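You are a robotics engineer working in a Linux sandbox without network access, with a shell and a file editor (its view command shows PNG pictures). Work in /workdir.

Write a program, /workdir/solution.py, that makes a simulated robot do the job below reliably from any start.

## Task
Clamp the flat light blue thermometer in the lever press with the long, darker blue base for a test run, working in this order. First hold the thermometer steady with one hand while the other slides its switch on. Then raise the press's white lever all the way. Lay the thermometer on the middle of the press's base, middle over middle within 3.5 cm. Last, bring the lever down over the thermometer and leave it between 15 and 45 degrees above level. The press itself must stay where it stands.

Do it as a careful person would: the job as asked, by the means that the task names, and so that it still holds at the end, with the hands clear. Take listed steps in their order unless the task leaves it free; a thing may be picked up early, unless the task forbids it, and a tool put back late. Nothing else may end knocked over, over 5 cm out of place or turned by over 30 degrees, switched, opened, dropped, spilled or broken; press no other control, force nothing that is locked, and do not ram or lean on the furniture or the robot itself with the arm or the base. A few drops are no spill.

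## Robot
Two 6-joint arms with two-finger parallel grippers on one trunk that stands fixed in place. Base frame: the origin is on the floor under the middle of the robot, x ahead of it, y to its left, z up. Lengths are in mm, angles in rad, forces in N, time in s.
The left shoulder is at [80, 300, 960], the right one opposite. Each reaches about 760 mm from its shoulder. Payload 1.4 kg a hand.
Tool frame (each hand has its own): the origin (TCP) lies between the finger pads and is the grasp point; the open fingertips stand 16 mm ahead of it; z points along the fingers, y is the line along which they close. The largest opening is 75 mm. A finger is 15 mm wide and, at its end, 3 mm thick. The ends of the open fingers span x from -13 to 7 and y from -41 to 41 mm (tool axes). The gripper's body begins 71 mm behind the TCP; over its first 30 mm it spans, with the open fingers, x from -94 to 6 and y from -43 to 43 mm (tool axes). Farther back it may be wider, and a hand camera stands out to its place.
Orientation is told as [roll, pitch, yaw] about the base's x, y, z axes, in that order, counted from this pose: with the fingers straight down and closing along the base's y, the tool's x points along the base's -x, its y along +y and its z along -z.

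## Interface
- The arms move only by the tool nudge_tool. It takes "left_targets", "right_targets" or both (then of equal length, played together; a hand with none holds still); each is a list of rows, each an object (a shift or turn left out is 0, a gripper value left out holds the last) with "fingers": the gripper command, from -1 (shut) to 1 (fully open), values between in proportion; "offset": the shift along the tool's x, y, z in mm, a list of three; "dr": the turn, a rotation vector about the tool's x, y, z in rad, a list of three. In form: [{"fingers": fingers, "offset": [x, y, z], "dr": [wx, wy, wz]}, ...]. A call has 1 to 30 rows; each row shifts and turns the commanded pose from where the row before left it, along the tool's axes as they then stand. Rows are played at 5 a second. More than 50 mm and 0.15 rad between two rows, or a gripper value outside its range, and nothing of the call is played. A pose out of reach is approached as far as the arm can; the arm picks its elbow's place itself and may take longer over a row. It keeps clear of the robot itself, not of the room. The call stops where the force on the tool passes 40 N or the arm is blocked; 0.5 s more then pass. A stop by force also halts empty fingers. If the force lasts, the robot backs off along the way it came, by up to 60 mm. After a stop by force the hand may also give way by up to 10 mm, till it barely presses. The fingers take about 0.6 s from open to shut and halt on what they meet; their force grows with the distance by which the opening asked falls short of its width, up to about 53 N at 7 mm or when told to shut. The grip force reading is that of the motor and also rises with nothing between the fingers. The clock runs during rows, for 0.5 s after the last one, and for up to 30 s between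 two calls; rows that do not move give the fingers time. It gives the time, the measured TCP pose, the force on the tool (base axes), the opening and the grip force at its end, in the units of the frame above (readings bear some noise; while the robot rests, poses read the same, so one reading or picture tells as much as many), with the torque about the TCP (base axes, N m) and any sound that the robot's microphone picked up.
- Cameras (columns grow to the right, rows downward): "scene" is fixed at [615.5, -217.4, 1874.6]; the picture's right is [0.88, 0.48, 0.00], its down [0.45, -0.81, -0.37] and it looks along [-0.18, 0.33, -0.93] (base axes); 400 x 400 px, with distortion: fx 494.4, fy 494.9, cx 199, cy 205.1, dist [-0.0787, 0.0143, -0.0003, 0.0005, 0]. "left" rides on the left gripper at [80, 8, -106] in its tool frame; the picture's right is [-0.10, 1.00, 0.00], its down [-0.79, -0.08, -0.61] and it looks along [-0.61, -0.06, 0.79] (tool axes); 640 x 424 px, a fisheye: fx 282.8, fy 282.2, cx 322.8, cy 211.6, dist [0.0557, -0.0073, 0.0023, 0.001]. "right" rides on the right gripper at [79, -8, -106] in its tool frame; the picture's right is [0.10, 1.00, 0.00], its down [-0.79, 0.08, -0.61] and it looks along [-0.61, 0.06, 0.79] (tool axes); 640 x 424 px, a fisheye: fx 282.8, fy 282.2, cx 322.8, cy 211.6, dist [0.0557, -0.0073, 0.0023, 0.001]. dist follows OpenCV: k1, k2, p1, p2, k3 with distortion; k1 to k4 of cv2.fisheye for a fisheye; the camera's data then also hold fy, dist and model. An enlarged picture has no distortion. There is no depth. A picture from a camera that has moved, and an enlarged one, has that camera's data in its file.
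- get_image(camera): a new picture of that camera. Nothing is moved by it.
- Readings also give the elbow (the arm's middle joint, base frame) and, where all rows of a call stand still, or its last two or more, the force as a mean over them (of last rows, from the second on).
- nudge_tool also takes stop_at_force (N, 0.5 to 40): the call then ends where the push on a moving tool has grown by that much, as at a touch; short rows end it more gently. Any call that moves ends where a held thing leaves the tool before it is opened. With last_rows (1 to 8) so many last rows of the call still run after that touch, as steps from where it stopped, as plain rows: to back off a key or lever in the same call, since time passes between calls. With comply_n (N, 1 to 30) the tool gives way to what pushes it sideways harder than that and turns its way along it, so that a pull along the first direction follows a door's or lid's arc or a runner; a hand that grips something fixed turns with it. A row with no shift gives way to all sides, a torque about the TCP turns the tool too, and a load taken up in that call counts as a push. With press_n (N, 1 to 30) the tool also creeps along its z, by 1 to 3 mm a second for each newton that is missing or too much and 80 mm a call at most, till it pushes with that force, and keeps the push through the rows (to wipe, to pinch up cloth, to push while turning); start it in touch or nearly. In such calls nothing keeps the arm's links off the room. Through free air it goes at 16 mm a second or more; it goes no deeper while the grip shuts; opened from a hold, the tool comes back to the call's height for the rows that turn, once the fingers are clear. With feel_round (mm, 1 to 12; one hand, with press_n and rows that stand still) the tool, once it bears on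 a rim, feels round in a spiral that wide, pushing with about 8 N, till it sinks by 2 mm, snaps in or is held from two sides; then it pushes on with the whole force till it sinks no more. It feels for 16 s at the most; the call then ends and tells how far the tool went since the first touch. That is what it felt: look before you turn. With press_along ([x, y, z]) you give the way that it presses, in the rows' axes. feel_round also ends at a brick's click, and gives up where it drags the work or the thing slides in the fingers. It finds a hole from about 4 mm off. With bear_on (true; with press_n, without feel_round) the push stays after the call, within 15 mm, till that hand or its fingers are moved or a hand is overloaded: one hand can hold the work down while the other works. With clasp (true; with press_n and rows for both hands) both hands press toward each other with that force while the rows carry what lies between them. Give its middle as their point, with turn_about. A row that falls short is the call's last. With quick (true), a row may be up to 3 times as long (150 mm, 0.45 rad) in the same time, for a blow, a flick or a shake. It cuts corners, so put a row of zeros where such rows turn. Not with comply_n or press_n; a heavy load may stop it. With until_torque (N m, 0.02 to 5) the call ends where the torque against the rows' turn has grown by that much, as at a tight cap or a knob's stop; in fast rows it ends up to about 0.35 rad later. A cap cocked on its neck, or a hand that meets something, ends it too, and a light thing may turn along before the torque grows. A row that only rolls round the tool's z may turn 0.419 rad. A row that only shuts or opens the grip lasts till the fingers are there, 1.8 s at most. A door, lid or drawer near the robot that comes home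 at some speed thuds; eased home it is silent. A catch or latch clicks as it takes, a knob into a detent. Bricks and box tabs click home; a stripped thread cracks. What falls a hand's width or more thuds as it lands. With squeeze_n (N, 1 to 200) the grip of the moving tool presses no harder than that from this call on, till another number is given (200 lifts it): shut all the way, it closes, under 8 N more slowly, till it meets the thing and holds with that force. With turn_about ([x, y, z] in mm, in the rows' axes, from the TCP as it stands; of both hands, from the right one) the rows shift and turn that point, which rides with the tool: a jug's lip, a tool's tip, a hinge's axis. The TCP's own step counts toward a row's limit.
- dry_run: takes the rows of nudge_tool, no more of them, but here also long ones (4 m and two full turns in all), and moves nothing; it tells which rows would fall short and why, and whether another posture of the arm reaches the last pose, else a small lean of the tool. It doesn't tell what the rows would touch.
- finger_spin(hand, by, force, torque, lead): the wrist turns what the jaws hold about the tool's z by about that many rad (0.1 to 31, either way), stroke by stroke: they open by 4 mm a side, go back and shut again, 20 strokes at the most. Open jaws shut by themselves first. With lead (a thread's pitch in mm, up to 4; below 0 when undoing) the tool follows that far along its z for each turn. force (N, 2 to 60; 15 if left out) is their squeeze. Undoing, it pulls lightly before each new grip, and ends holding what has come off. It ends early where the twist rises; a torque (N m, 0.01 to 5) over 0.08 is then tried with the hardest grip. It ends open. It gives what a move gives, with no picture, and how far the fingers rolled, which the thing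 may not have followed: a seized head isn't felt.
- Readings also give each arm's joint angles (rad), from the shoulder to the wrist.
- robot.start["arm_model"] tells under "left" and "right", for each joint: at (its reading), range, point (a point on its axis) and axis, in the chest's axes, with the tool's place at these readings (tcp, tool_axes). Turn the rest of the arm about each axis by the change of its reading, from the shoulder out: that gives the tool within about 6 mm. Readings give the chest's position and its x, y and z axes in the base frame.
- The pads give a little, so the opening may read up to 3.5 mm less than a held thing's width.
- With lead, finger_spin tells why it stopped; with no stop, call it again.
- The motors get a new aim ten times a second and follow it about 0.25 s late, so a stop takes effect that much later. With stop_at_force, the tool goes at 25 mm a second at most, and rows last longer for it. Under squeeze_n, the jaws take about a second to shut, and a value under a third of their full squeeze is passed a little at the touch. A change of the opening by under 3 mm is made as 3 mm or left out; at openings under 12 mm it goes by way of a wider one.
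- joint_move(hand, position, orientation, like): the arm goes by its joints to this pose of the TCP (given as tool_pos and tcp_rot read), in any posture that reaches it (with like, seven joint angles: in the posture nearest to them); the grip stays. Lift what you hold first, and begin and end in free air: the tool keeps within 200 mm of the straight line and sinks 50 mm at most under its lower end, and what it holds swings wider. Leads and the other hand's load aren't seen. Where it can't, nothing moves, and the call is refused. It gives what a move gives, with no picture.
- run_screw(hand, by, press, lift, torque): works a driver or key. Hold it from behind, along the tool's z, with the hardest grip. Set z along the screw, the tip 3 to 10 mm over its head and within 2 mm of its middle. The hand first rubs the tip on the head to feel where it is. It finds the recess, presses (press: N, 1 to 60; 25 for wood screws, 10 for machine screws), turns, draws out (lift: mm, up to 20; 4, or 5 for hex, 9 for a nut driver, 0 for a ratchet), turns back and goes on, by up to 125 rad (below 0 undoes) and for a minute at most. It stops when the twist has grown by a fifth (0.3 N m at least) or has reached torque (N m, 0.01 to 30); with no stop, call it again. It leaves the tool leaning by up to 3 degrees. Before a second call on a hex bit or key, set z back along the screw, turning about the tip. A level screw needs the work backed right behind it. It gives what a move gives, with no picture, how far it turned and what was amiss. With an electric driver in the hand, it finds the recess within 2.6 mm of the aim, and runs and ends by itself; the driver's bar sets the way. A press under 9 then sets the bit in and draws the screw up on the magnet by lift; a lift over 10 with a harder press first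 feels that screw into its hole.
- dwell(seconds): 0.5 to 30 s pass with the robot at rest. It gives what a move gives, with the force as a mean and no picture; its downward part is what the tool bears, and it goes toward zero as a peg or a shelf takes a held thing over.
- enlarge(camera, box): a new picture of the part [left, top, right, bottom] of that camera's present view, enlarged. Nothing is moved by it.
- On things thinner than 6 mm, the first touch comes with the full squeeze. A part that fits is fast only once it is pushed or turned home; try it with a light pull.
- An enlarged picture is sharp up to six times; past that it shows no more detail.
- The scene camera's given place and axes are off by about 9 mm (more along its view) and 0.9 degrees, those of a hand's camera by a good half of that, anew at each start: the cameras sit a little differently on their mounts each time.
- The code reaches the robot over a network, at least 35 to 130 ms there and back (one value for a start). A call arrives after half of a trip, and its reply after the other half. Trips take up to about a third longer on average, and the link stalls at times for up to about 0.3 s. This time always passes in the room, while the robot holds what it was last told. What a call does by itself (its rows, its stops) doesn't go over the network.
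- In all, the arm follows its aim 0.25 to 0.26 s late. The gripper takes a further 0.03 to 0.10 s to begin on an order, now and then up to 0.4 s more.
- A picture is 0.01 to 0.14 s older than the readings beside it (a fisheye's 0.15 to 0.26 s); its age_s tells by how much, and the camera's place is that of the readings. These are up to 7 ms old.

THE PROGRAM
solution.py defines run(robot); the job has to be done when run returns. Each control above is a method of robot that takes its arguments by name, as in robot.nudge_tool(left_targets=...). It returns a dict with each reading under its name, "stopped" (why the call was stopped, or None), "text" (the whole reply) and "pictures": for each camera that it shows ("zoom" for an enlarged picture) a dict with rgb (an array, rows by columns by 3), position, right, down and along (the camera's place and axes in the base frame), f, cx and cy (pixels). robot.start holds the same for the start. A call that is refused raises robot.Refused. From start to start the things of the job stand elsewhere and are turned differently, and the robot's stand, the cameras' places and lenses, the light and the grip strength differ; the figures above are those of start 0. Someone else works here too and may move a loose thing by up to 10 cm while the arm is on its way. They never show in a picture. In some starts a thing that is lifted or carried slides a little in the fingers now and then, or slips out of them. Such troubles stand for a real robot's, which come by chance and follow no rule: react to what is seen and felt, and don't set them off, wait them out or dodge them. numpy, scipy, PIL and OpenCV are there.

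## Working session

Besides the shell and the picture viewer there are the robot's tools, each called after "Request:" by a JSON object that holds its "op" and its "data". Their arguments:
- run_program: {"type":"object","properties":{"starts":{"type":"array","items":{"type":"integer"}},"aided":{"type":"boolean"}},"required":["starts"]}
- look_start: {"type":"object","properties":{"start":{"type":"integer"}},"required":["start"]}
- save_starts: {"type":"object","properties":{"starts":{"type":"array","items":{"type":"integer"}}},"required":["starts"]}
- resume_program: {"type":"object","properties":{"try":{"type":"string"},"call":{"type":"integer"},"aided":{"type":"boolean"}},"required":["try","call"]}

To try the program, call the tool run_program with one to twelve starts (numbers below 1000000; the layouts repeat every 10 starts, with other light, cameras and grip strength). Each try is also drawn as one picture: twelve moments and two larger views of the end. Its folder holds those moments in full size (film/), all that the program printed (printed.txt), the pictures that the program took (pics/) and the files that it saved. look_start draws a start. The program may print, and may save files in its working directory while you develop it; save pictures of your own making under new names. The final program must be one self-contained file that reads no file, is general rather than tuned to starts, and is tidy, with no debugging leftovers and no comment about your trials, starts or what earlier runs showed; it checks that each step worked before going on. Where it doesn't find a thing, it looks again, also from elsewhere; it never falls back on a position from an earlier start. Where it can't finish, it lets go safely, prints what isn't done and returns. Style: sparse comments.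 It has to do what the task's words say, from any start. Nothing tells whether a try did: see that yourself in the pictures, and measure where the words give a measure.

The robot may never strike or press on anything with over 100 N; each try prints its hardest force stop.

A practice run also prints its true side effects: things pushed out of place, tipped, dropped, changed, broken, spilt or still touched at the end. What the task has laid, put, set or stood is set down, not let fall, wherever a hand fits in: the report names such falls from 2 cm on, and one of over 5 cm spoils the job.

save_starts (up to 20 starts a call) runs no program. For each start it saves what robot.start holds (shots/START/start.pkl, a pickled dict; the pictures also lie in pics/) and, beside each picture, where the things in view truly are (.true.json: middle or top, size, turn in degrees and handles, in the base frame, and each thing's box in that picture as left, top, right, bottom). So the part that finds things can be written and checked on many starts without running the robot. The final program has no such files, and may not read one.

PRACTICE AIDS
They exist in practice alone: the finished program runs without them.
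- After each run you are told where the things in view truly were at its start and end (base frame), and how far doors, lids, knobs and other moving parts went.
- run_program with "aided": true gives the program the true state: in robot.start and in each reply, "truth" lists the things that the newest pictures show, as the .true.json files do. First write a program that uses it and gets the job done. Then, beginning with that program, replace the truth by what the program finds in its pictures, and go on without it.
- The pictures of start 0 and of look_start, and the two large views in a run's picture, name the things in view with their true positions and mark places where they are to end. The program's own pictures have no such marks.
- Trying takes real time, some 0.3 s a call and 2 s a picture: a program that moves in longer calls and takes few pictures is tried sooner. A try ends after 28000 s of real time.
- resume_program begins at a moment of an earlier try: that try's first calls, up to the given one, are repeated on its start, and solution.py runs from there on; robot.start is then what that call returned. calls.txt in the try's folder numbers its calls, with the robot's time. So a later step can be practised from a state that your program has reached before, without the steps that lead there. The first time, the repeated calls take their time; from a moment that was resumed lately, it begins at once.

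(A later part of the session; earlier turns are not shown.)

```bash
cd /workdir && cat src/g_job.py dev/hook.py dev/sum.py
```

```text
# ---------------------------------------------------------------- the job

class Job(Body):
    SIZE = {'press': 150, 'thermometer': 75}

    def __init__(self, robot):
        super().__init__(robot)
        self.effort = self.last_view = self.home = None
        self.slid = False

    # Finding things

    def middle(self, kind):
        return place(self.world.thing(kind) @ shift(z=11 if kind == 'thermometer' else 25 + 40 * self.world.joint(kind)))

    def loosen(self, kind):
        """Allow for a thing having been moved since it was last seen."""
        w, T = self.world, self.world.thing(kind)
        if kind == 'press':
            w.doubt(THING[kind][:3], [30, 30, 0.3])
        else:
            w.put(T, T[2, 3] > w.top + 4 or distance(*self.scene()['press'], carry(T, FOOTPRINT)).min() < 14)

    def look(self, side, kind, radius=None, swing=rad(20)):
        w, loose = self.world, kind == 'thermometer' or radius is not None
        if loose:
            self.loosen(kind)
        view = self.view(side, self.middle(kind), self.SIZE[kind])
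        needed = 0.66 if side == 'scene' else 0.55 if loose else 0.45
        seen = w.see(view, kind, radius or (130 if loose else 15), swing if loose else rad(4), needed)
        if seen and kind == 'thermometer':
            self.last_view = view
        return seen and (kind == 'thermometer' or not loose or w.see_lever(view))

    def inspect(self, side, kind, radius=None, swing=rad(20)):
        """Look at a thing with a hand's camera, from up to three places."""
        towards, lean, spin = grid(rad(np.arange(0, 360, 20)), rad([30, 45, 60]), rad([-90, -45, 0, 45, 90]))
        T = pose(p=self.middle(kind)) @ leaning(towards, lean, spin) @ shift(z=-130)
        q, ok = self.arms[side].solve(T)
        ok &= (self.room(side, q, 75, other=self.balls(OTHER[side])) > 25) & (q[:, 2] > 0.4)
        cost = norm(q - self.q(side)) - 0.01 * (T @ shift(80, 0, -106))[:, 2, 3]
        seen = False
        for _ in range(3):
            if ok.any() and not seen:
                i = np.where(ok, cost, np.inf).argmin()
                self.travel(side, T[i])
                seen = self.look(side, kind, radius, swing)
                ok &= norm(q - q[i]) > 0.9
        self.park(side)
        return seen

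    def places(self, kind):
        """Where to look for a thing: its last place, then the likeliest ones in whole scene pictures."""
        w = self.world
        last = w.x[THING[kind]].copy()
        if last.any():
            yield last
        for fresh in (True, False):
            w.x[THING[kind]] = [550, 0, 0, last[3]] if kind == 'press' else [550, 0, 0, 0, 0, 0]
            view = self.view('scene') if fresh else View(self.robot.start['pictures']['scene'])
            yield from [guess[THING[kind]] for guess in w.search(view, kind, 400, rad(np.arange(0, 360, 4)))]

    def locate(self, kind):
        """Find a thing from above or, failing that, with the hands' cameras."""
        w, tried = self.world, []
        for side in SIDES:
            self.park(side)
        for guess in self.places(kind):
            tried.append(guess)
            w.x[THING[kind]] = guess
            if self.look('scene', kind, 30, np.pi if kind == 'thermometer' else rad(20)):
                return
        for guess in tried[:3]:
            w.x[THING[kind]] = guess
            for side in SIDES[::1 if guess[1] > 0 else -1]:
                if self.inspect(side, kind, 170, np.pi):
                    return
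        w.x[THING[kind]] = tried[0]
        raise Failed(f'the {kind} was not found')

    def survey(self):
        w, pictures = self.world, self.robot.start['pictures']
        for side in SIDES:
            w.see_fingers(View(pictures[side], side, self.arms[side], self.reading(side)), self.gap(side))
            raised = shift(10, 0, 150) @ pose(p=place(self.tool(side))) @ leaning(0, rad(25))
            self.rest[side] = self.arms[side].solve(raised)[0]
        self.send({side: [self.arms[side].solve(shift(z=70) @ self.tool(side))[0], self.rest[side]] for side in SIDES})
        for kind in THING:
            self.locate(kind)
        self.bare = w.bare_counter(self.view('scene'))
        for side in SIDES:
            self.inspect(side, 'press', 35, rad(8))
        self.locate('thermometer')
        corners = np.vstack([carry(w.thing('press'), vec(*grid([-100, 100], [-40, 40]), 0)),
                             carry(w.thing('thermometer'), vec(*grid([-55, 55], [-22, 22]), 0))])
        self.front, self.back = corners[:, 0].min(), corners[:, 0].max() + 15
        say('SURVEY', truth())

    def park(self, side):
        if norm(self.q(side) - self.rest[side]) > 0.15:
            self.travel(side, self.arms[side].tool(self.rest[side]), self.gap(side))

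    def let_go(self, side, gap=None, back=0, up=0):
        """Ease off, open and withdraw."""
        if np.abs(self.led(side) - self.q(side)).max() > rad(2):
            self.send({side: [self.q(side)]}, 0.6)
        if gap:
            self.fingers(side, gap)
        self.line(side, shift(z=up) @ self.tool(side) @ shift(z=-back))

    # The thermometer

    def straddle(self, side, G, gap):
        """Bring the open fingers around the thermometer, looking for it at each stage of the way."""
        w, arm = self.world, self.arms[side]

        def target():
            if np.isinf(reach(self, side, w.thing('thermometer')[None], (G[None], np.zeros(1)), gap, -3)[1]):
                raise Failed('the thermometer no longer lies as planned')
            return w.thing('thermometer') @ G

        def in_place(T, within):
            seen = self.look(side, 'thermometer')
            miss = inv(T) @ w.thing('thermometer') @ G
            return seen, norm(place(miss)) < within and norm(rotvec(miss)) < rad(within)

        far = shift(z=HOVER) @ target() @ shift(z=-45)
        q, ok = arm.solve(far)
        known = ok and self.room(side, q, gap, other=self.balls(OTHER[side])) > 5
        if known:
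            self.travel(side, far, gap)
            known = self.look(side, 'thermometer')
        for _ in range(4):
            T = target()
            self.travel(side, shift(z=HOVER) @ T, gap)
            seen, still = in_place(T, 9)
            if not (seen or known):
                break
            if still:
                T = target()
                self.line(side, shift(z=HOVER / 2) @ T)
                self.line(side, T)
                self.settle(side, T)
                if in_place(T, 5)[1]:
                    say('  straddle', side, place(inv(w.thing('thermometer')) @ self.tool(side)) - place(G), rel(self, side, G))
                    return
                self.let_go(side, up=HOVER)
            known = False
        raise Failed('the thermometer was not where the fingers went')

    def grasp(self, side, G):
        self.park(OTHER[side])
        self.straddle(side, G, BODY_GAP)
        self.fingers(side, 0, 30)
        say('  grasp', self.gap(side), truth())
        if not 38 < self.gap(side) < 47:
            raise Failed('the grip missed the thermometer')

    def move_thermometer(self, side, G, goal):
        w = self.world
        say('LEG', side, show(G), place(goal), deg(heading(goal)))
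        goal = inv(w.thing('press')) @ goal
        try:
            self.grasp(side, G)
            start, floor = w.thing('thermometer'), self.tool(side)
            way = carry_way(self, side, G, start, w.thing('press') @ goal)
            if way is None:
                raise Failed('no free way for the thermometer')
            if not self.follow(side, way, 0.5):
                self.line(side, shift(z=floor[2, 3] - self.tool(side)[2, 3]) @ self.tool(side))
                raise Failed('the hand was held up with the thermometer')
            w.put(self.tool(side) @ inv(G), True)
            if self.gap(side) > 36 and self.look(side, 'thermometer', 30):
                T, tool = w.thing('thermometer'), self.tool(side)
                G = pose((turn(z=-heading(T)) @ tool)[:3, :3], place(inv(T) @ tool))
            say('  hover', self.gap(side), show(G), truth())
            if self.gap(side) < 36:
                raise Failed('the thermometer slipped out of the fingers')
            if goal[2, 3] > 5:
                self.look(side, 'press')
            T = w.thing('press') @ goal @ G
            self.settle(side, shift(z=9) @ T)
            self.line(side, shift(z=-2) @ T, 0.15)
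            w.put(w.thing('press') @ goal, True)
        finally:
            self.let_go(side, BODY_GAP, up=HOVER)
        if not self.look(side, 'thermometer'):
            self.locate('thermometer')
        say('  down', place(inv(w.thing('press') @ goal) @ w.thing('thermometer')), truth())

    def slide_switch(self, holder, H, P):
        """One hand holds the far end; the other pinches the switch toward the body's side."""
        w, side = self.world, OTHER[holder]
        say('SWITCH', holder, show(H), show(P))
        try:
            self.grasp(holder, H)
            try:
                self.straddle(side, P, PINCH_GAP)
                self.fingers(side, 0, 3)
                say('  touch', self.gap(side), truth())
                along = pose(p=-0.4 * SWITCH_WAY * w.thing('thermometer')[:3, 1]) @ self.tool(side)
                for force in (24, 36, 50):
                    self.send({side: [self.arms[side].solve(along)[0]]}, gaps={side: 0}, rest=9, squeeze_n=force)
                    say('  pinch', force, self.gap(side), truth(self, side))
                    if self.gap(side) < 29.5:
                        break
                self.slid = self.gap(side) < 33
            finally:
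                self.let_go(side, PINCH_GAP, up=HOVER)
            self.park(side)
        finally:
            self.let_go(holder, BODY_GAP, up=HOVER)
        self.locate('thermometer')
        say('  display', w.display_contrast(self.last_view), truth())

    def is_on(self):
        if self.slid and self.world.display_contrast(self.last_view) > 0.25:
            self.world.switch = SWITCH_WAY
        return self.world.switch > 0

    def switch_on(self):
        leg, grips = plan_switch(self)
        if leg:
            self.move_thermometer(*leg)
        else:
            self.slide_switch(*grips)

    def is_laid(self):
        T = inv(self.world.thing('press')) @ self.world.thing('thermometer')
        return norm(place(T @ shift(z=11))[:2]) < 30 and abs(T[2, 3] - BASE_TOP - 2) < 9 and T[2, 2] > np.cos(rad(14))

    def lay(self):
        self.move_thermometer(*plan_leg(self, *beds(self)))

    # The lever

    def approach(self, side, local, gap):
        """Bring the hand to a pose on the press, looking as it comes nearer."""
        w, arm, seen = self.world, self.arms[side], False
        for back in (65, 30):
            T = w.thing('press') @ local @ shift(z=-back)
            q, ok = arm.solve(T)
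            if back == 30 or ok and self.room(side, q, gap, other=self.balls(OTHER[side])) > 0:
                self.travel(side, T, gap)
                seen |= self.look(side, 'press')
        say('  approach', side, seen)
        T = w.thing('press') @ local
        if not (self.line(side, T) and self.settle(side, T)):
            raise Failed(f'the {side} hand did not get to the press')

    def push(self, side, q, force, at):
        return q + (1 + FLEX) * self.arms[side].wind_up(q, force, at)

    def tip(self, side):
        T = self.tool(side)
        return carry(T, fingertip(T)[None])[0]

    def hold_down(self, side, H, weight):
        """Rest the shut fingers on the base and bear on it."""
        self.approach(side, shift(z=3) @ H, 0)
        self.line(side, shift(z=-8) @ self.tool(side), 0.2)
        touch = self.tip(side)
        bears = self.send({side: [self.push(side, self.q(side), -weight * EZ, touch)]}, 0.6)
        say('  hold', carry(inv(self.world.thing('press')), np.array([touch, self.tip(side)])).ravel(), self.state[side + '_ft_force'])
        if not bears or self.tip(side)[2] < self.world.top + 6 or norm(self.tip(side) - touch) > 14:
            raise Failed('the holding hand found no footing on the base')

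    def lead_lever(self, holder, weight, style, end):
        """Take the gripped lever round in small steps, with the force it needs and the holding hand's answer."""
        w, lifter, sign = self.world, OTHER[holder], style.sign
        press, angle = w.thing('press'), w.joint('press')
        axes, arm = press[:3, :3], self.arms[lifter]
        G = inv(press @ lever_frame(angle)) @ self.tool(lifter)
        held, spot = self.q(holder), self.tip(holder)
        effort, lead, stuck, drift = max((self.effort or 0) - 5, 2), rad(1.5), 0, np.zeros(3)
        for _ in range(80):
            ahead = angle + sign * lead
            point, force, answer = lever_load(ahead, style)
            q, now = arm.solve(press @ lever_frame(np.array([ahead, angle])) @ G)[0]
            per_newton = self.push(lifter, q, axes @ force, carry(press, point[None])[0]) - q
            most = max(e for e in np.arange(0, 29, 0.5) if e == 0 or strain(arm, now, q - now + e * per_newton) < 1.05)
            effort = min(effort, most)
            pull = q + effort * per_newton + SLACK * np.clip((q - now) / rad(0.5), -1, 1)
            brace = answer * effort - weight * EZ - np.clip(0.7 * drift, -3, 3) * [1, 1, 0]
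            if not self.send({holder: [self.push(holder, held, axes @ brace, spot)], lifter: [pull]}, 0.2):
                raise Failed('the arms were stopped at the lever')
            drift = (self.tip(holder) - spot) @ axes
            slide = drift * [sign * drift[0] > 0, 1, 0]
            p = carry(inv(press), place(self.tool(lifter))[None])[0] - slide - HINGE
            was, angle = angle, np.arctan2(p[2], -p[0]) - np.arctan2(G[2, 3], -G[0, 3])
            w.x[LEVER] = angle
            astray = carry(inv(lever_frame(angle)), (p + HINGE)[None])[0] - place(G)
            say(step(self, lifter, effort, most, angle, astray, drift, press, G))
            if norm(drift[:2]) > 12 or abs(drift[2]) > 7 or norm(astray) > 12 or self.gap(lifter) < 8:
                raise Failed('the press or the grip gave way')
            gain = deg(sign * (angle - was))
            stuck = stuck + 1 if gain < 0.5 else 0
            if gain > 1.5 or stuck and effort > (self.effort or 12) and angle < rad(73):
                self.effort = effort
            if end < LEVER_UP - 0.01 and sign * (end - angle) < rad(1.5):
                return
            if sign > 0 and (angle > LEVER_UP + rad(2) or angle > LEVER_UP - rad(4) and stuck > 1):
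                return
            if stuck > 3 and effort >= most:
                raise Failed('the lever did not give')
            effort = max(effort + (2 if stuck else np.clip(deg(lead) - gain - 0.5, -2, 1.5)), 0)
            lead = rad(np.clip(min(gain + 1.2, deg(sign * (end - angle))), 1.5, 4))

    def stroke(self, goal):
        w = self.world
        for side in SIDES:
            self.park(side)
        needed = 22 if self.effort is None else self.effort + 5
        holder, H, weight, G, style, end = plan_stroke(self, w.joint('press'), goal, needed)
        lifter = OTHER[holder]
        say('STROKE', deg(w.joint('press')), [(int(a), float(v), h[0]) for a, v, h in plan_stroke.info], 'N', weight, 'gz', G[:3, 2], 'hz', H[:3, 2])
        try:
            self.hold_down(holder, H, weight)
            try:
                self.approach(lifter, lever_frame(w.joint('press')) @ G, LEVER_GAP)
                self.fingers(lifter, 0, 45)
                if not 9 < self.gap(lifter) < 27:
                    raise Failed('the grip missed the lever')
                self.lead_lever(holder, weight, style, end)
            finally:
                say(flush())
                self.let_go(lifter, LEVER_GAP, back=35)
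            self.park(lifter)
        finally:
            self.let_go(holder, back=35, up=8)
        self.locate('press')
        say('  END', deg(w.joint('press')), truth())

    def is_raised(self):
        return self.world.joint('press') > LEVER_UP - rad(2.5)

    def is_lowered(self):
        return rad(21) < self.world.joint('press') < rad(40)

    # The whole

    def until(self, done, attempt, tries):
        trouble = 'it made no headway'
        for _ in range(tries):
            if done():
                return
            try:
                attempt()
            except (Failed, self.robot.Refused) as failure:
                trouble = failure
                say('FAILED', failure, truth())
                self.setbacks += 1
                for kind in THING:
                    self.locate(kind)
        if not done():
            raise Failed(trouble)
        self.setbacks = 0


def run(robot):
    job = Job(robot)
    steps = [('switching the thermometer on', job.is_on, job.switch_on),
             ('raising the lever', job.is_raised, lambda: job.stroke(LEVER_UP)),
             ('laying the thermometer on the base', job.is_laid, job.lay),
             ('lowering the lever', job.is_lowered, lambda: job.stroke(rad(32)))]
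    try:
        job.survey()
        while steps:
            job.until(*steps[0][1:], 9)
            steps.pop(0)
        job.locate('thermometer')
        if not job.is_laid():
            print('Not done: the thermometer has left the middle of the base.')
    except (Failed, robot.Refused) as failure:
        print(f"Not done: {', '.join(name for name, _, _ in steps)} ({failure}).")
    say('FINAL', truth())


# ---- dev hooks
import pickle, time, traceback
np.set_printoptions(precision=1, suppress=True, linewidth=220)
OUT = []; LOGS = []; TRUTH = {}
def say(*a):
    if a[0] is not None: OUT.append(' '.join(str(round(float(x), 2)) if isinstance(x, (float, np.floating)) else str(x) for x in a))
class Spy:
    def __init__(s, r): s.r = r; s.start = r.start; s.Refused = r.Refused; s.note('start', {}, r.start); s.n = 0; s.t = 0
    def note(s, k, kw, rep):
        LOGS.append((k, kw, rep))
        for t in rep.get('truth') or []: TRUTH[t['name']] = t
    def __getattr__(s, k):
        def f(**kw):
            rep = getattr(s.r, k)(**kw); s.note(k, kw, rep); s.n += 1; s.t = rep.get('t', s.t)
            if rep.get('stopped') or 'short by' in rep['text']: say('  !!', s.n, [l for l in rep['text'].split('\n') if 'short by' in l or 'stopped' in l])
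            for l in rep['text'].split('\n'):
                if 'sound' in l or 'heard' in l: say('  sound', s.n, l)
            return rep
        return f
def truth(job=None, side=None):
    g = lambda n, k: TRUTH.get(n, {}).get(k)
    if not TRUTH: return ''
    t, p = 'bath thermometer', 'pill crusher'; I = lambda v: v if v is None else ' '.join(str(int(x)) for x in np.atleast_1d(v))
    return f"|T th {I(g(t,'centre'))} y{I(g(t,'yaw'))} t{g(t,'tilt')} sw{g(t+' switch','now')} pr {I(g(p,'centre'))} y{I(g(p,'yaw'))} t{g(p,'tilt')} L{g(p+' lever','now')}"
def show(G): return f'({G[0,3]:.0f},{G[1,3]:.0f},{G[2,3]:.0f} p{deg(np.arctan2(-G[0,2],-G[2,2])):.0f} r{deg(np.arcsin(G[1,2])):.0f}{"+" if G[0,0]>0 else "-"})'
def rel(job, side, G): return ''
STEPS = []
def step(job, lifter, effort, most, angle, astray, drift, press, G):
    R = deg(rotvec(inv(lever_frame(angle)) @ inv(press) @ job.tool(lifter) @ inv(G)))
    STEPS.append([effort, most, deg(angle), astray[0], astray[1], *drift, *R, norm(np.array(job.state[lifter + '_ft_force'])), norm(np.array(job.state[OTHER[lifter] + '_ft_force']))])
    LOGS.append(('see', ('step', STEPS[-1]), {}))
def flush():
    if not STEPS: return None
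    S = np.array(STEPS); STEPS.clear(); big = S[np.abs(S).argmax(0), np.arange(S.shape[1])]
    k = np.unique(np.linspace(0, len(S) - 1, 9).astype(int))
    return f"  n{len(S)} " + ' '.join(f'{a:.0f}:{e:.0f}' for e, a in S[k][:, [0, 2]]) + f' most {S[:,1].min():.0f} astray {big[3:5]} drift {big[5:8]} rot {big[8:11]} ft {big[11:]}'
_adopt = World.adopt; _fit = World.fit; _fits = []
def fit(s, *a):
    r = _fit(s, *a); _fits.append((round(float(r[0]), 2), int(r[1]))); return r
def adopt(s, view, kind, guesses, *a):
    _fits.clear(); x0 = s.x.copy(); ok = _adopt(s, view, kind, guesses, *a); d = ''
    if kind != 'fingers':
        D = inv(s.relative(view, kind, x0)) @ s.relative(view, kind, s.x)
        d = f'moved {place(D)} {deg(rotvec(D))} at {place(s.thing(kind))} {deg(heading(s.thing(kind))):.1f} j{deg(s.x[LEVER]):.1f}'
    say('  see', sum(e[0] != 'see' for e in LOGS) - 1, view.side, kind[:5], ok, max(_fits, key=lambda f: f[0] * f[1]), d); LOGS.append(('see', (view.side, kind, ok, s.relative(view, kind, s.x), s.joint(kind)), {})); return ok
World.fit = fit; World.adopt = adopt
_run = run
def run(robot):
    t0 = time.time()
    try: _run(Spy(robot))
    except BaseException: say(traceback.format_exc()); raise
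    finally:
        say('real', time.time() - t0, 'cpu', time.process_time())
        open('out.txt', 'w').write('\n'.join(OUT) + '\n'); pickle.dump(LOGS, open('log.pkl', 'wb'))
import sys,glob,re
for d in sorted(glob.glob(f'/workdir/runs/{sys.argv[1]}*')):
    if len(sys.argv)>3 and d.split('start')[-1] not in sys.argv[3].split(','): continue
    L=open(d+'/out.txt').read().split('\n'); mode=sys.argv[2] if len(sys.argv)>2 else 'short'
    print('==',d.split('/')[-1],[l for l in L if l.startswith('real')][0], 'legs',sum(l.startswith('LEG') for l in L),'sw',sum(l.startswith('SWITCH') for l in L),'strokes',sum(l.startswith('STROKE') for l in L),'blind',sum(' False' in l and l.startswith('  see') for l in L),open(d+'/printed.txt').read().strip()[-200:])
    for l in L:
        if l.startswith('  see') and mode!='see': continue
        if mode in('all','see'): print(l[:210])
        elif l.startswith(('FAILED','  !!','  sound','Trace','  File')) or 'Error' in l: print(l[:230])
        elif mode=='lever' and l.startswith(('STROKE','  n','  END')): print(re.sub(r'th .* pr ','',l)[:190])
        elif mode=='th' and l.startswith(('LEG','SWITCH','  touch','  pinch','  display','  hover','  down')): print(l.split(' pr ')[0][:150])
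```

```bash
cd /workdir && python dev/sum.py 017 lever
```

```text
== 017_start200 real 743.54 cpu 67.63 legs 3 sw 2 strokes 4 blind 14 Not done: raising the lever, laying the thermometer on the base, lowering the lever (the left hand was held up on its way).
FAILED the thermometer no longer lies as planned |T th 539 -43 891 y-17 t0 sw0.1 pr 572 123 910 y-22 t0 L-0.0
FAILED the thermometer no longer lies as planned |T th 539 -43 891 y-17 t0 sw0.1 pr 572 123 910 y-22 t0 L-0.0
STROKE 0.0 [(50, 16.5, 'r'), (80, 17.9, 'l')] N 20.0 gz [ 0.9  0.5 -0.1] hz [-0.2  0.9 -0.4]
  n22 -0:2 -1:6 -0:12 3:14 9:15 18:16 25:18 36:17 50:15 most 22 astray [ 6.  -5.6] drift [ 2.7 -2.8  6.5] rot [3.4 3.4 0.9] ft [32.6 23.7]
  END 48.13 |T 583 114 910 y-10 t0 L46.1
STROKE 48.13 [(80, 19.6, 'l')] N 32.0 gz [-0.3  0.9  0.2] hz [ 0.1 -0.5 -0.9]
FAILED the right hand did not get to the press |T th 458 -74 891 y-12 t0 sw13.0 pr 583 114 910 y-10 t0 L45.7
STROKE 45.75 [(80, 18.8, 'l')] N 30.0 gz [0.  0.9 0.5] hz [ 0.2 -0.8 -0.6]
  n6 45:10 46:12 45:14 45:16 45:18 45:18 most 18 astray [10.8 -3.1] drift [-0.9  0.5  0.9] rot [-1.   1.8 -1.5] ft [17.3 31.6]
FAILED the lever did not give |T th 458 -74 891 y-12 t0 sw13.0 pr 582 113 910 y-10 t0 L44.9
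STROKE 44.7 [(80, 17.4, 'r')] N 22.0 gz [ 0.3 -0.8  0.5] hz [ 0.9  0.  -0.4]
FAILED the left hand did not get to the press |T th 458 -74 891 y-12 t0 sw13.0 pr 599 96 910 y-9 t0 L44.4
  !! 260 ['left hand out of reach, approached as far as the arm can: row 16 (row 16: the arm would meet the other arm; short by 21.0 mm and 0.087 rad)']
  !! 261 ['left hand out of reach, approached as far as the arm can: row 1 (row 1: the arm would meet the other arm; short by 22.0 mm and 0.087 rad)']
== 017_start201 real 1509.41 cpu 118.35 legs 8 sw 1 strokes 13 blind 32 Not done: lowering the lever (the lever did not give).
FAILED the thermometer no longer lies as planned |T th 540 -86 891 y-90 t0 sw0.0 pr 572 193 910 y-64 t0 L-0.0
FAILED the thermometer no longer lies as planned |T th 540 -86 891 y-90 t0 sw0.0 pr 572 193 910 y-64 t0 L-0.0
FAILED the thermometer no longer lies as planned |T th 540 -86 891 y-90 t0 sw0.0 pr 572 193 910 y-64 t0 L-0.0
FAILED the thermometer no longer lies as planned |T th 540 -86 891 y-90 t0 sw0.0 pr 572 193 910 y-64 t0 L-0.0
FAILED the thermometer no longer lies as planned |T th 540 -86 891 y-90 t0 sw0.0 pr 572 193 910 y-64 t0 L-0.0
STROKE 0.12 [(40, 15.2, 'r'), (80, 19.4, 'l')] N 16.0 gz [ 0.7  0.4 -0.6] hz [ 0.   0.8 -0.6]
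FAILED the right hand did not get to the press |T th 489 -220 891 y-169 t0 sw13.0 pr 573 193 910 y-64 t0 L-0.0
STROKE 0.11 [(30, 15.2, 'r'), (80, 17.8, 'l')] N 16.0 gz [ 0.7  0.2 -0.7] hz [-0.4  0.6 -0.7]
FAILED the right hand did not get to the press |T th 489 -220 891 y-169 t0 sw13.0 pr 573 193 910 y-64 t0 L-0.0
STROKE 0.14 [(40, 13.0, 'r'), (80, 17.7, 'l')] N 14.0 gz [ 0.5  0.6 -0.6] hz [-0.2  0.8 -0.6]
  n22 0:2 -0:6 -1:12 1:16 14:13 27:9 33:9 36:13 48:17 most 18 astray [ 5.2 -2.6] drift [-10.3  -5.3   1.6] rot [  4.1 -10.9  -1.9] ft [24.2 16.7]
  END 46.39 |T 565 203 910 y-49 t0 L46.9
STROKE 46.39 [(80, 18.0, 'l')] N 30.0 gz [0.  0.9 0.5] hz [ 0.8 -0.2 -0.6]
  n18 46:12 47:16 50:16 59:15 67:13 76:12 79:11 81:14 82:15 most 17 astray [ 9.3 -5. ] drift [2.1 2.9 0.9] rot [ 1.2 -1.1 -2. ] ft [20.4 32.1]
  END 79.74 |T 566 202 910 y-51 t0 L80.0
STROKE 79.75 [(61, 16.5, 'l'), (32, 17.4, 'r')] N 20.0 gz [-0.3  0.8 -0.5] hz [ 0.4  0.7 -0.6]
FAILED the grip missed the lever |T th 543 209 903 y-83 t12 sw13.0 pr 605 216 910 y-48 t0 L79.6
STROKE 79.45 [(32, 9.7, 'l')] N 32.0 gz [-0.3  0.9  0.2] hz [ 0.8 -0.2 -0.6]
  n17 79:5 79:9 76:11 70:11 63:10 58:10 56:10 55:10 55:10 most 10 astray [-6.5 -1.8] drift [ 1.2 -1.  -0.5] rot [-0.8 -0.8  1.6] ft [17.9 32.7]
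FAILED the lever did not give |T th 542 210 903 y-82 t12 sw13.0 pr 605 218 910 y-48 t0 L54.2
STROKE 53.73 [(32, 8.7, 'l')] N 32.0 gz [-0.3  0.9  0.2] hz [ 0.8 -0.2 -0.6]
FAILED the right hand did not get to the press |T th 542 210 903 y-82 t12 sw13.0 pr 605 218 910 y-48 t0 L53.8
STROKE 53.35 [(32, 10.7, 'l')] N 32.0 gz [-0.5  0.8 -0.2] hz [ 0.8 -0.2 -0.6]
  n4 53:5 53:7 53:9 53:10 most 10 astray [-4.6 -1. ] drift [0.8 0.2 0.3] rot [ 1.6 -1.2  0.3] ft [13.2 32.1]
FAILED the lever did not give |T th 542 209 902 y-82 t12 sw13.0 pr 606 219 910 y-47 t0 L53.1
STROKE 52.61 [(32, 9.3, 'l')] N 32.0 gz [-0.5  0.9 -0. ] hz [ 0.8 -0.2 -0.6]
FAILED the left hand did not get to the press |T th 542 209 902 y-82 t12 sw13.0 pr 606 219 910 y-47 t0 L53.1
STROKE 52.57 [(32, 11.2, 'l')] N 32.0 gz [-0.5  0.9 -0. ] hz [ 0.8 -0.2 -0.6]
  n4 53:5 53:7 53:9 53:10 most 10 astray [-4.8 -2.3] drift [ 1.4 -1.4 -0.5] rot [-0.1 -0.7  0.6] ft [13.5 32.4]
FAILED the lever did not give |T th 542 209 902 y-82 t12 sw13.0 pr 606 219 910 y-47 t0 L52.0
STROKE 51.57 [(32, 9.7, 'l')] N 32.0 gz [-0.3  0.9 -0.2] hz [ 0.8 -0.2 -0.6]
FAILED the right hand did not get to the press |T th 542 208 902 y-83 t12 sw13.0 pr 606 219 910 y-47 t0 L48.3
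STROKE 48.51 [(32, 10.4, 'l')] N 32.0 gz [-0.5  0.9 -0. ] hz [ 0.8 -0.2 -0.6]
  n4 49:5 49:7 49:9 49:10 most 10 astray [-5.4 -1.2] drift [ 0.8 -0.7 -0.3] rot [-0.2 -0.9  0.9] ft [15.4 32.6]
FAILED the lever did not give |T th 542 208 902 y-82 t12 sw13.0 pr 606 219 910 y-46 t0 L47.4
STROKE 47.0 [(32, 11.2, 'l')] N 32.0 gz [-0.5  0.9 -0. ] hz [ 0.8 -0.2 -0.6]
  n4 47:5 47:7 47:9 47:10 most 10 astray [-4.7 -0.7] drift [-0.9 -0.7 -0.3] rot [-0.3 -0.9  0.7] ft [16.3 33.3]
FAILED the lever did not give |T th 542 208 902 y-82 t12 sw13.0 pr 606 219 910 y-46 t0 L46.5
== 017_start202 real 1209.62 cpu 112.12 legs 1 sw 1 strokes 9 blind 32 Not done: raising the lever, laying the thermometer on the base, lowering the lever (the press was not found).
STROKE 0.0 [(20, 20.5, 'l'), (80, 22.4, 'l')] N 32.0 gz [-0.3 -0.7 -0.7] hz [-0.7  0.4 -0.6]
  n9 0:2 -0:4 -1:6 -1:8 -1:10 -1:12 -1:14 -1:16 -1:17 most 17 astray [2.1 3.4] drift [-0.5 -1.4  0.3] rot [ 0.8  2.  -0.4] ft [19.9 33.5]
FAILED the lever did not give |T th 420 -66 891 y-32 t0 sw13.0 pr 489 163 910 y134 t0 L0.5
STROKE 0.01 [(50, 17.8, 'l'), (80, 24.0, 'l')] N 32.0 gz [-0.3 -0.7 -0.7] hz [-0.5  0.3 -0.8]
  n4 -1:12 -1:14 -1:16 -1:16 most 16 astray [2.1 4.1] drift [-0.5 -2.1  0.2] rot [ 0.9  1.6 -0.2] ft [19.1 32. ]
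FAILED the lever did not give |T th 420 -66 891 y-32 t0 sw13.0 pr 489 162 910 y134 t0 L0.5
STROKE 0.1 [(80, 17.4, 'r')] N 20.0 gz [-0.3 -0.2 -0.9] hz [-0.4 -0.7 -0.6]
  n16 0:12 1:14 1:18 10:18 17:15 23:17 30:17 38:16 47:15 most 28 astray [ 6.1 -8. ] drift [-11.7   4.3   0.8] rot [-0.5 -2.8  2.1] ft [18.6 21.5]
  !! 172 ['right hand out of reach, approached as far as the arm can: row 9 (row 9: the arm would meet the other arm; short by 10.0 mm and 0.035 rad)']
  !! 173 ['right hand out of reach, approached as far as the arm can: row 1 (row 1: the arm would meet the other arm; short by 12.0 mm and 0.0 rad)']
FAILED the press or the grip gave way |T th 420 -66 891 y-32 t0 sw13.0 pr 482 169 910 y135 t0 L43.3
STROKE 45.37 [(63, 21.8, 'l'), (80, 23.9, 'l')] N 32.0 gz [ 0.5 -0.8  0.2] hz [-0.6  0.4 -0.7]
FAILED the right hand did not get to the press |T th 420 -66 891 y-32 t0 sw13.0 pr 482 169 910 y135 t0 L42.9
STROKE 44.2 [(80, 24.5, 'l')] N 32.0 gz [ 0.3 -0.8  0.5] hz [-0.7  0.4 -0.6]
  n10 43:11 43:13 43:15 43:17 43:19 43:21 44:21 44:21 44:21 most 21 astray [ 2.7 -2.3] drift [3.3 1.2 0.8] rot [0.8 0.7 1.3] ft [22.  34.6]
FAILED the lever did not give |T th 420 -66 891 y-32 t0 sw13.0 pr 480 171 910 y137 t0 L44.1
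STROKE 45.28 [(80, 21.7, 'l')] N 32.0 gz [ 0.3 -0.8  0.5] hz [-0.6  0.4 -0.7]
  n9 44:16 44:18 44:20 45:22 46:22 46:22 46:22 46:22 46:22 most 22 astray [ 2.2 -1.4] drift [3.9 1.  0.7] rot [-0.6  0.7  1.3] ft [22.3 34.9]
FAILED the lever did not give |T th 420 -66 891 y-32 t0 sw13.0 pr 483 169 910 y140 t0 L46.6
STROKE 47.77 [(64, 23.7, 'l'), (80, 24.0, 'l')] N 32.0 gz [ 0.5 -0.8  0.4] hz [-0.7  0.4 -0.6]
  n4 47:16 47:18 49:20 60:20 most 22 astray [16.9  3.6] drift [ 3.3 -4.4  0.9] rot [ -1.8 -11.9   3.3] ft [25.6 33.6]
FAILED the press or the grip gave way |T th 420 -66 891 y-32 t0 sw13.0 pr 461 175 910 y159 t0 L50.8
STROKE 54.4 [(80, 26.2, 'l')] N 32.0 gz [ 0.  -0.9  0.5] hz [-0.4  0.6 -0.7]
  !! 335 ['right hand out of reach, approached as far as the arm can: row 2 (row 2: the arm would meet the other arm; short by 5.0 mm and 0.017 rad)']
  n5 50:16 50:18 51:20 53:21 57:21 most 25 astray [ 1.7 -2.2] drift [4.6 2.6 1.5] rot [-2.6  0.6  1. ] ft [25.9 34.7]
  !! 337 ['right hand out of reach, approached as far as the arm can: row 1 (row 1: the arm would meet the other arm; short by 16.0 mm and 0.035 rad)']
FAILED the arms were stopped at the lever |T th 420 -66 891 y-32 t0 sw13.0 pr 402 167 910 y165 t0 L62.4
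STROKE 63.12 [(80, 26.2, 'l')] N 32.0 gz [ 0.  -0.9  0.5] hz [-0.6  0.6 -0.6]
  !! 358 ['right hand out of reach, approached as far as the arm can: row 25 (row 25: joint 4 at its end (1 is at the shoulder); short by 20.0 mm and 0.087 rad)']
  !! 369 ['stopped in row 13 (right hand): the held thing left the tool; the commanded pose is now the measured one']
FAILED the arms were stopped at the lever |T th 420 -66 891 y-32 t0 sw13.0 pr 268 228 827 y177 t57 L56.6
== 017_start203 real 893.24 cpu 72.75 legs 4 sw 1 strokes 6 blind 9 
FAILED the thermometer no longer lies as planned |T th 559 -109 891 y-90 t0 sw0.0 pr 555 36 910 y13 t0 L-0.0
STROKE 0.03 [(70, 23.7, 'r'), (80, 26.4, 'l')] N 28.0 gz [ 0.3 -0.9 -0.2] hz [ 0.2  0.8 -0.6]
  n25 0:2 0:8 6:10 17:9 28:9 39:8 49:8 59:9 69:8 most 9 astray [4.7 3.8] drift [2.4 1.9 0.8] rot [-0.8  1.5  1.4] ft [23.6 28.8]
  END 69.54 |T 558 35 910 y11 t0 L70.5
STROKE 69.54 [(80, 17.5, 'l')] N 32.0 gz [0.3 0.8 0.5] hz [-0.  -0.4 -0.9]
FAILED the right hand did not get to the press |T th 501 -216 891 y-170 t0 sw13.0 pr 556 23 910 y9 t0 L70.3
STROKE 69.49 [(80, 17.5, 'l')] N 32.0 gz [0.  0.9 0.5] hz [-0.  -0.4 -0.9]
FAILED the right hand did not get to the press |T th 501 -216 891 y-170 t0 sw13.0 pr 551 13 910 y8 t0 L70.0
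STROKE 69.32 [(80, 17.5, 'l')] N 32.0 gz [0.  0.9 0.5] hz [-0.2 -0.8 -0.6]
  n15 70:3 70:4 71:8 72:10 74:11 76:12 80:12 82:12 81:14 most 28 astray [ 3.1 -4.1] drift [ 2.5 -1.5  0.7] rot [-1.6  0.8 -1. ] ft [21.7 33.2]
  END 80.0 |T 553 13 910 y7 t0 L80.0
STROKE 80.0 [(61, 21.0, 'r'), (32, 21.4, 'l')] N 24.0 gz [ 0.  -0.9  0.5] hz [ 0.4  0.7 -0.6]
  n6 78:7 75:6 71:6 67:5 63:5 61:4 most 22 astray [-3.   0.9] drift [ 1.1 -1.4  3.1] rot [ 0.9  0.2 -0.8] ft [12.5 25.8]
  END 60.42 |T 552 14 910 y7 t0 L61.2
STROKE 60.42 [(32, 13.9, 'l')] N 24.0 gz [ 0.3  1.  -0. ] hz [ 0.4 -0.6 -0.7]
  n13 60:2 59:4 57:4 55:5 50:6 47:6 41:7 38:7 33:8 most 28 astray [-2.9 -0.6] drift [-0.3  0.5 -2.5] rot [ 0.6 -0.4 -0.5] ft [18.5 25.6]
  END 32.82 |T 552 14 910 y7 t0 L33.4
== 017_start204 real 794.18 cpu 76.49 legs 4 sw 4 strokes 3 blind 8 
FAILED the thermometer was not where the fingers went |T th 432 -193 891 y-171 t0 sw0.0 pr 488 40 910 y-72 t0 L-0.0
FAILED the thermometer was not where the fingers went |T th 432 -193 891 y-171 t0 sw0.0 pr 488 40 910 y-72 t0 L-0.0
FAILED the thermometer was not where the fingers went |T th 432 -193 891 y-171 t0 sw0.0 pr 488 40 910 y-72 t0 L-0.0
STROKE 0.0 [(20, 25.7, 'l'), (80, 26.2, 'l')] N 32.0 gz [-0.5  0.2 -0.8] hz [ 0.   0.9 -0.4]
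  n12 -1:2 -0:4 -1:6 1:7 1:9 5:11 10:10 14:10 20:10 most 8 astray [5.4 8. ] drift [1.3 1.3 0.6] rot [ 1.3  2.5 -0.9] ft [21.9 32.8]
  END 20.3 |T 488 40 910 y-72 t0 L21.8
STROKE 20.3 [(80, 19.2, 'l')] N 32.0 gz [ 0.3  0.7 -0.7] hz [ 0.9  0.  -0.4]
  n23 21:5 20:9 26:12 39:9 50:8 57:8 67:8 78:8 79:10 most 23 astray [10.3  3. ] drift [-1.9  2.4  0.6] rot [ 1.7  1.4 -2.5] ft [17.1 33.2]
  END 79.35 |T 489 39 910 y-71 t0 L80.0
FAILED the thermometer was not where the fingers went |T th 435 -194 891 y-171 t0 sw13.0 pr 489 39 910 y-71 t0 L80.0
FAILED the thermometer was not where the fingers went |T th 435 -194 891 y-171 t0 sw13.0 pr 489 39 910 y-71 t0 L80.0
STROKE 79.49 [(32, 17.5, 'l')] N 28.0 gz [ 0.   0.5 -0.9] hz [ 0.   0.9 -0.5]
  n17 79:3 78:7 73:7 66:6 60:6 53:7 47:7 39:8 33:7 most 22 astray [-7.9 -3.2] drift [ 0.4 -0.7  0.2] rot [-0.5  0.7 -1.6] ft [12.8 29.3]
  END 32.83 |T 493 42 910 y-70 t0 L32.0
== 017_start205 real 406.68 cpu 40.27 legs 1 sw 1 strokes 3 blind 5 Not done: raising the lever, laying the thermometer on the base, lowering the lever (the left hand was held up on its way).
STROKE 0.0 [(80, 19.6, 'r')] N 24.0 gz [-0.3 -0.2 -0.9] hz [-0.5 -0.8 -0.4]
FAILED the right hand did not get to the press |T th 500 -203 891 y-171 t0 sw13.0 pr 542 139 910 y104 t0 L-0.0
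STROKE 0.09 [(10, 19.9, 'l'), (80, 19.6, 'r')] N 20.0 gz [ 0.3 -0.5 -0.8] hz [-0.4 -0.7 -0.6]
  !! 121 ['left hand out of reach, approached as far as the arm can: row 8 (row 8: the arm would meet the other arm; short by 13.0 mm and 0.035 rad)']
  !! 122 ['left hand out of reach, approached as far as the arm can: row 1 (row 1: the arm would meet the other arm; short by 10.0 mm and 0.0 rad)']
FAILED the grip missed the lever |T th 500 -203 891 y-171 t0 sw13.0 pr 542 139 910 y104 t0 L0.0
STROKE 0.1 [(10, 17.8, 'r'), (80, 19.6, 'r')] N 20.0 gz [-0.5 -0.2 -0.8] hz [-0.2 -0.8 -0.6]
  !! 141 ['stopped in row 20 (right hand): the force on the tool passed its limit at 46 N (the readings are from after the stop) (forearm on the other arm); the commanded pose is now the measured one']
  !! 142 ['left hand out of reach, approached as far as the arm can: row 1 (row 1: joint 4 at its end (1 is at the shoulder); short by 21.0 mm and 0.105 rad)']
  !! 144 ['left hand out of reach, approached as far as the arm can: row 1 (row 1: joint 4 at its end (1 is at the shoulder); short by 12.0 mm and 0.0 rad)']
FAILED the left hand was held up on its way |T th 500 -203 891 y-171 t0 sw13.0 pr 566 93 910 y105 t0 L0.5
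  !! 146 ['left hand out of reach, approached as far as the arm can: row 1 (row 1: joint 4 at its end (1 is at the shoulder); short by 18.0 mm and 0.105 rad)']
  !! 147 ['left hand out of reach, approached as far as the arm can: row 1 (row 1: joint 4 at its end (1 is at the shoulder); short by 19.0 mm and 0.105 rad)']
== 017_start207 real 1221.53 cpu 137.6 legs 2 sw 4 strokes 9 blind 14 
FAILED the thermometer no longer lies as planned |T th 453 -184 891 y-168 t0 sw0.0 pr 514 56 910 y22 t0 L-0.0
FAILED the thermometer no longer lies as planned |T th 454 -183 891 y-167 t0 sw0.0 pr 514 56 910 y22 t0 L-0.0
FAILED the thermometer no longer lies as planned |T th 454 -183 891 y-167 t0 sw0.0 pr 514 56 910 y22 t0 L-0.0
STROKE 0.0 [(40, 26.1, 'l'), (60, 26.2, 'r'), (80, 26.2, 'l')] N 32.0 gz [ 0.5  0.8 -0.2] hz [-0.2 -0.9 -0.4]
  n17 1:2 1:6 1:10 4:12 8:12 16:12 25:10 33:9 40:8 most 28 astray [-2.2 -2.7] drift [ 1.6 -1.  -0.3] rot [1.6 1.9 0.9] ft [20.6 33.1]
  END 39.81 |T 515 57 910 y22 t0 L39.5
STROKE 39.81 [(80, 16.7, 'r')] N 30.0 gz [ 0.7 -0.6  0.4] hz [ 0.2  0.9 -0.4]
  n16 40:3 40:5 39:9 39:13 40:17 44:18 54:16 62:14 69:14 most 21 astray [ 5.9 11.9] drift [ 1.9  1.9 -1.9] rot [ 3.2 -2.7  2. ] ft [24.6 30.6]
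FAILED the press or the grip gave way |T th 456 -182 891 y-167 t0 sw13.0 pr 514 62 910 y28 t0 L68.1
STROKE 68.74 [(80, 23.2, 'l')] N 32.0 gz [0.  1.  0.3] hz [ 0.1 -0.2 -1. ]
  n14 70:9 71:9 72:10 74:11 76:12 79:13 80:13 81:14 83:0 most 0 astray [-3.9 -2.8] drift [-1.6 -1.4  0.5] rot [-2.7 -4.9 -1.2] ft [23.9 33.4]
  !! 233 ['right hand out of reach, approached as far as the arm can: row 3 (row 3: joint 5 at its end (1 is at the shoulder); short by 9.0 mm and 0.017 rad)']
  END 78.23 |T 517 62 910 y26 t0 L77.7
STROKE 78.05 [(32, 20.8, 'r')] N 22.0 gz [ 0.7 -0.6  0.4] hz [ 0.6  0.6 -0.5]
FAILED the right hand did not get to the press |T th 497 52 905 y175 t0 sw13.0 pr 517 62 910 y26 t0 L77.7
STROKE 77.98 [(60, 21.9, 'l'), (32, 21.9, 'r')] N 26.0 gz [0.  0.9 0.5] hz [ 0.2 -0.6 -0.8]
FAILED the right hand did not get to the press |T th 495 52 905 y176 t0 sw13.0 pr 517 62 910 y26 t0 L77.6
STROKE 77.86 [(60, 21.8, 'l'), (32, 21.9, 'r')] N 26.0 gz [0.  0.9 0.5] hz [ 0.2 -0.6 -0.8]
  n6 76:8 72:6 69:6 65:6 62:6 60:6 most 28 astray [-1.3  2.4] drift [-2.4 -0.5 -0.6] rot [-0.2  0.8  0.1] ft [19.5 27.5]
  END 61.13 |T 514 60 910 y24 t0 L60.8
STROKE 61.13 [(32, 15.3, 'r')] N 24.0 gz [ 0.3 -0.8 -0.5] hz [ 0.6  0.6 -0.6]
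FAILED the right hand did not get to the press |T th 492 50 905 y174 t0 sw13.0 pr 514 60 910 y24 t0 L60.8
STROKE 61.15 [(32, 15.3, 'r')] N 28.0 gz [ 0.3 -0.8 -0.5] hz [ 0.8 -0.2 -0.6]
FAILED the right hand did not get to the press |T th 492 50 905 y174 t0 sw13.0 pr 514 60 910 y24 t0 L60.8
STROKE 61.21 [(32, 15.4, 'r')] N 24.0 gz [ 0.3 -0.8 -0.5] hz [ 0.6  0.6 -0.6]
  n15 61:2 61:4 61:8 60:12 58:14 55:14 48:13 39:12 33:12 most 26 astray [ 3.1 -1.5] drift [-1.  -1.3 -1. ] rot [-0.9 -1.3 -0.4] ft [15.8 23.3]
  END 32.15 |T 513 59 910 y24 t0 L32.0
== 017_start208 real 849.14 cpu 60.31 legs 3 sw 2 strokes 5 blind 9 
FAILED the thermometer was not where the fingers went |T th 543 -188 891 y-170 t0 sw0.0 pr 609 78 910 y35 t0 L-0.0
STROKE 0.0 [(40, 19.6, 'r'), (80, 19.6, 'r')] N 22.0 gz [-0.3 -0.8 -0.5] hz [ 0.6  0.6 -0.4]
  n20 0:2 0:6 0:10 1:16 4:17 12:15 22:15 29:15 40:14 most 26 astray [4.1 5.1] drift [ 2.8 -3.1  1.3] rot [-1.2 -1.7  0.5] ft [26.2 23.7]
  END 39.4 |T 611 78 910 y32 t0 L39.0
STROKE 39.4 [(80, 20.2, 'r')] N 24.0 gz [ 0.  -1.  -0.3] hz [ 0.4  0.7 -0.6]
FAILED the right hand did not get to the press |T th 548 -185 891 y-169 t0 sw13.0 pr 611 78 910 y32 t0 L39.0
STROKE 39.36 [(80, 20.0, 'r')] N 24.0 gz [ 0.5 -0.8  0.4] hz [ 0.5  0.8 -0.4]
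  n6 40:9 39:11 39:13 39:15 40:17 40:18 most 18 astray [2.9 1.9] drift [ 0.9  0.7 -0.3] rot [2.8 0.3 1.1] ft [21.6 25.2]
FAILED the lever did not give |T th 548 -185 891 y-169 t0 sw13.0 pr 610 78 910 y33 t0 L39.3
STROKE 39.7 [(80, 21.7, 'r')] N 24.0 gz [-0.3 -1.  -0. ] hz [ 0.5  0.8 -0.4]
  n16 40:14 41:16 46:15 54:14 61:13 68:13 76:13 81:12 83:12 most 20 astray [5.7 6.4] drift [ 3.  -3.2 -0.4] rot [-0.5 -2.6  0.7] ft [22.1 25.2]
  END 80.0 |T 612 81 910 y32 t0 L80.0
STROKE 80.0 [(32, 13.6, 'r')] N 26.0 gz [-0.3 -1.  -0. ] hz [ 0.6  0.6 -0.6]
  n18 80:8 80:12 78:16 74:16 67:16 59:15 51:13 43:13 33:12 most 16 astray [1.6 3.6] drift [-2.5 -2.2 -4.7] rot [-0.6  1.9 -0.3] ft [19.1 27.6]
  END 34.11 |T 609 85 910 y32 t0 L33.8
== 017_start209 real 716.65 cpu 71.68 legs 2 sw 1 strokes 3 blind 14 
STROKE 0.0 [(10, 26.2, 'l'), (80, 26.2, 'r')] N 32.0 gz [ 0.7  0.2 -0.7] hz [-0.7 -0.4 -0.6]
  n5 0:2 0:4 0:6 0:8 0:10 most 25 astray [ -5.9 -19. ] drift [-18.8  16.4   0.8] rot [-0.7  2.5  0.5] ft [11.3 34.4]
FAILED the press or the grip gave way |T th 444 -198 891 y-169 t0 sw13.0 pr 480 98 910 y57 t0 L0.1
STROKE 0.0 [(80, 24.0, 'r')] N 28.0 gz [ 0.3 -0.7 -0.7] hz [ 0.8  0.5 -0.4]
  n32 0:2 0:8 5:13 23:9 38:8 51:8 65:8 79:9 81:11 most 22 astray [3.4 5.2] drift [ 2.1 -1.7 -1.1] rot [ 1.  -1.5  1.3] ft [21.5 29.6]
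  END 80.0 |T 485 97 910 y54 t0 L80.0
STROKE 80.0 [(32, 17.8, 'r')] N 30.0 gz [ 0.7 -0.7  0.2] hz [ 0.8  0.5 -0.4]
  n15 79:4 77:4 73:4 65:4 59:4 55:4 48:4 40:4 32:3 most 20 astray [-2.1 -4.1] drift [-1.5  2.  -0.8] rot [ 3.5 -0.8 -0.9] ft [12.  32.2]
  END 33.07 |T 482 97 910 y56 t0 L32.6
```

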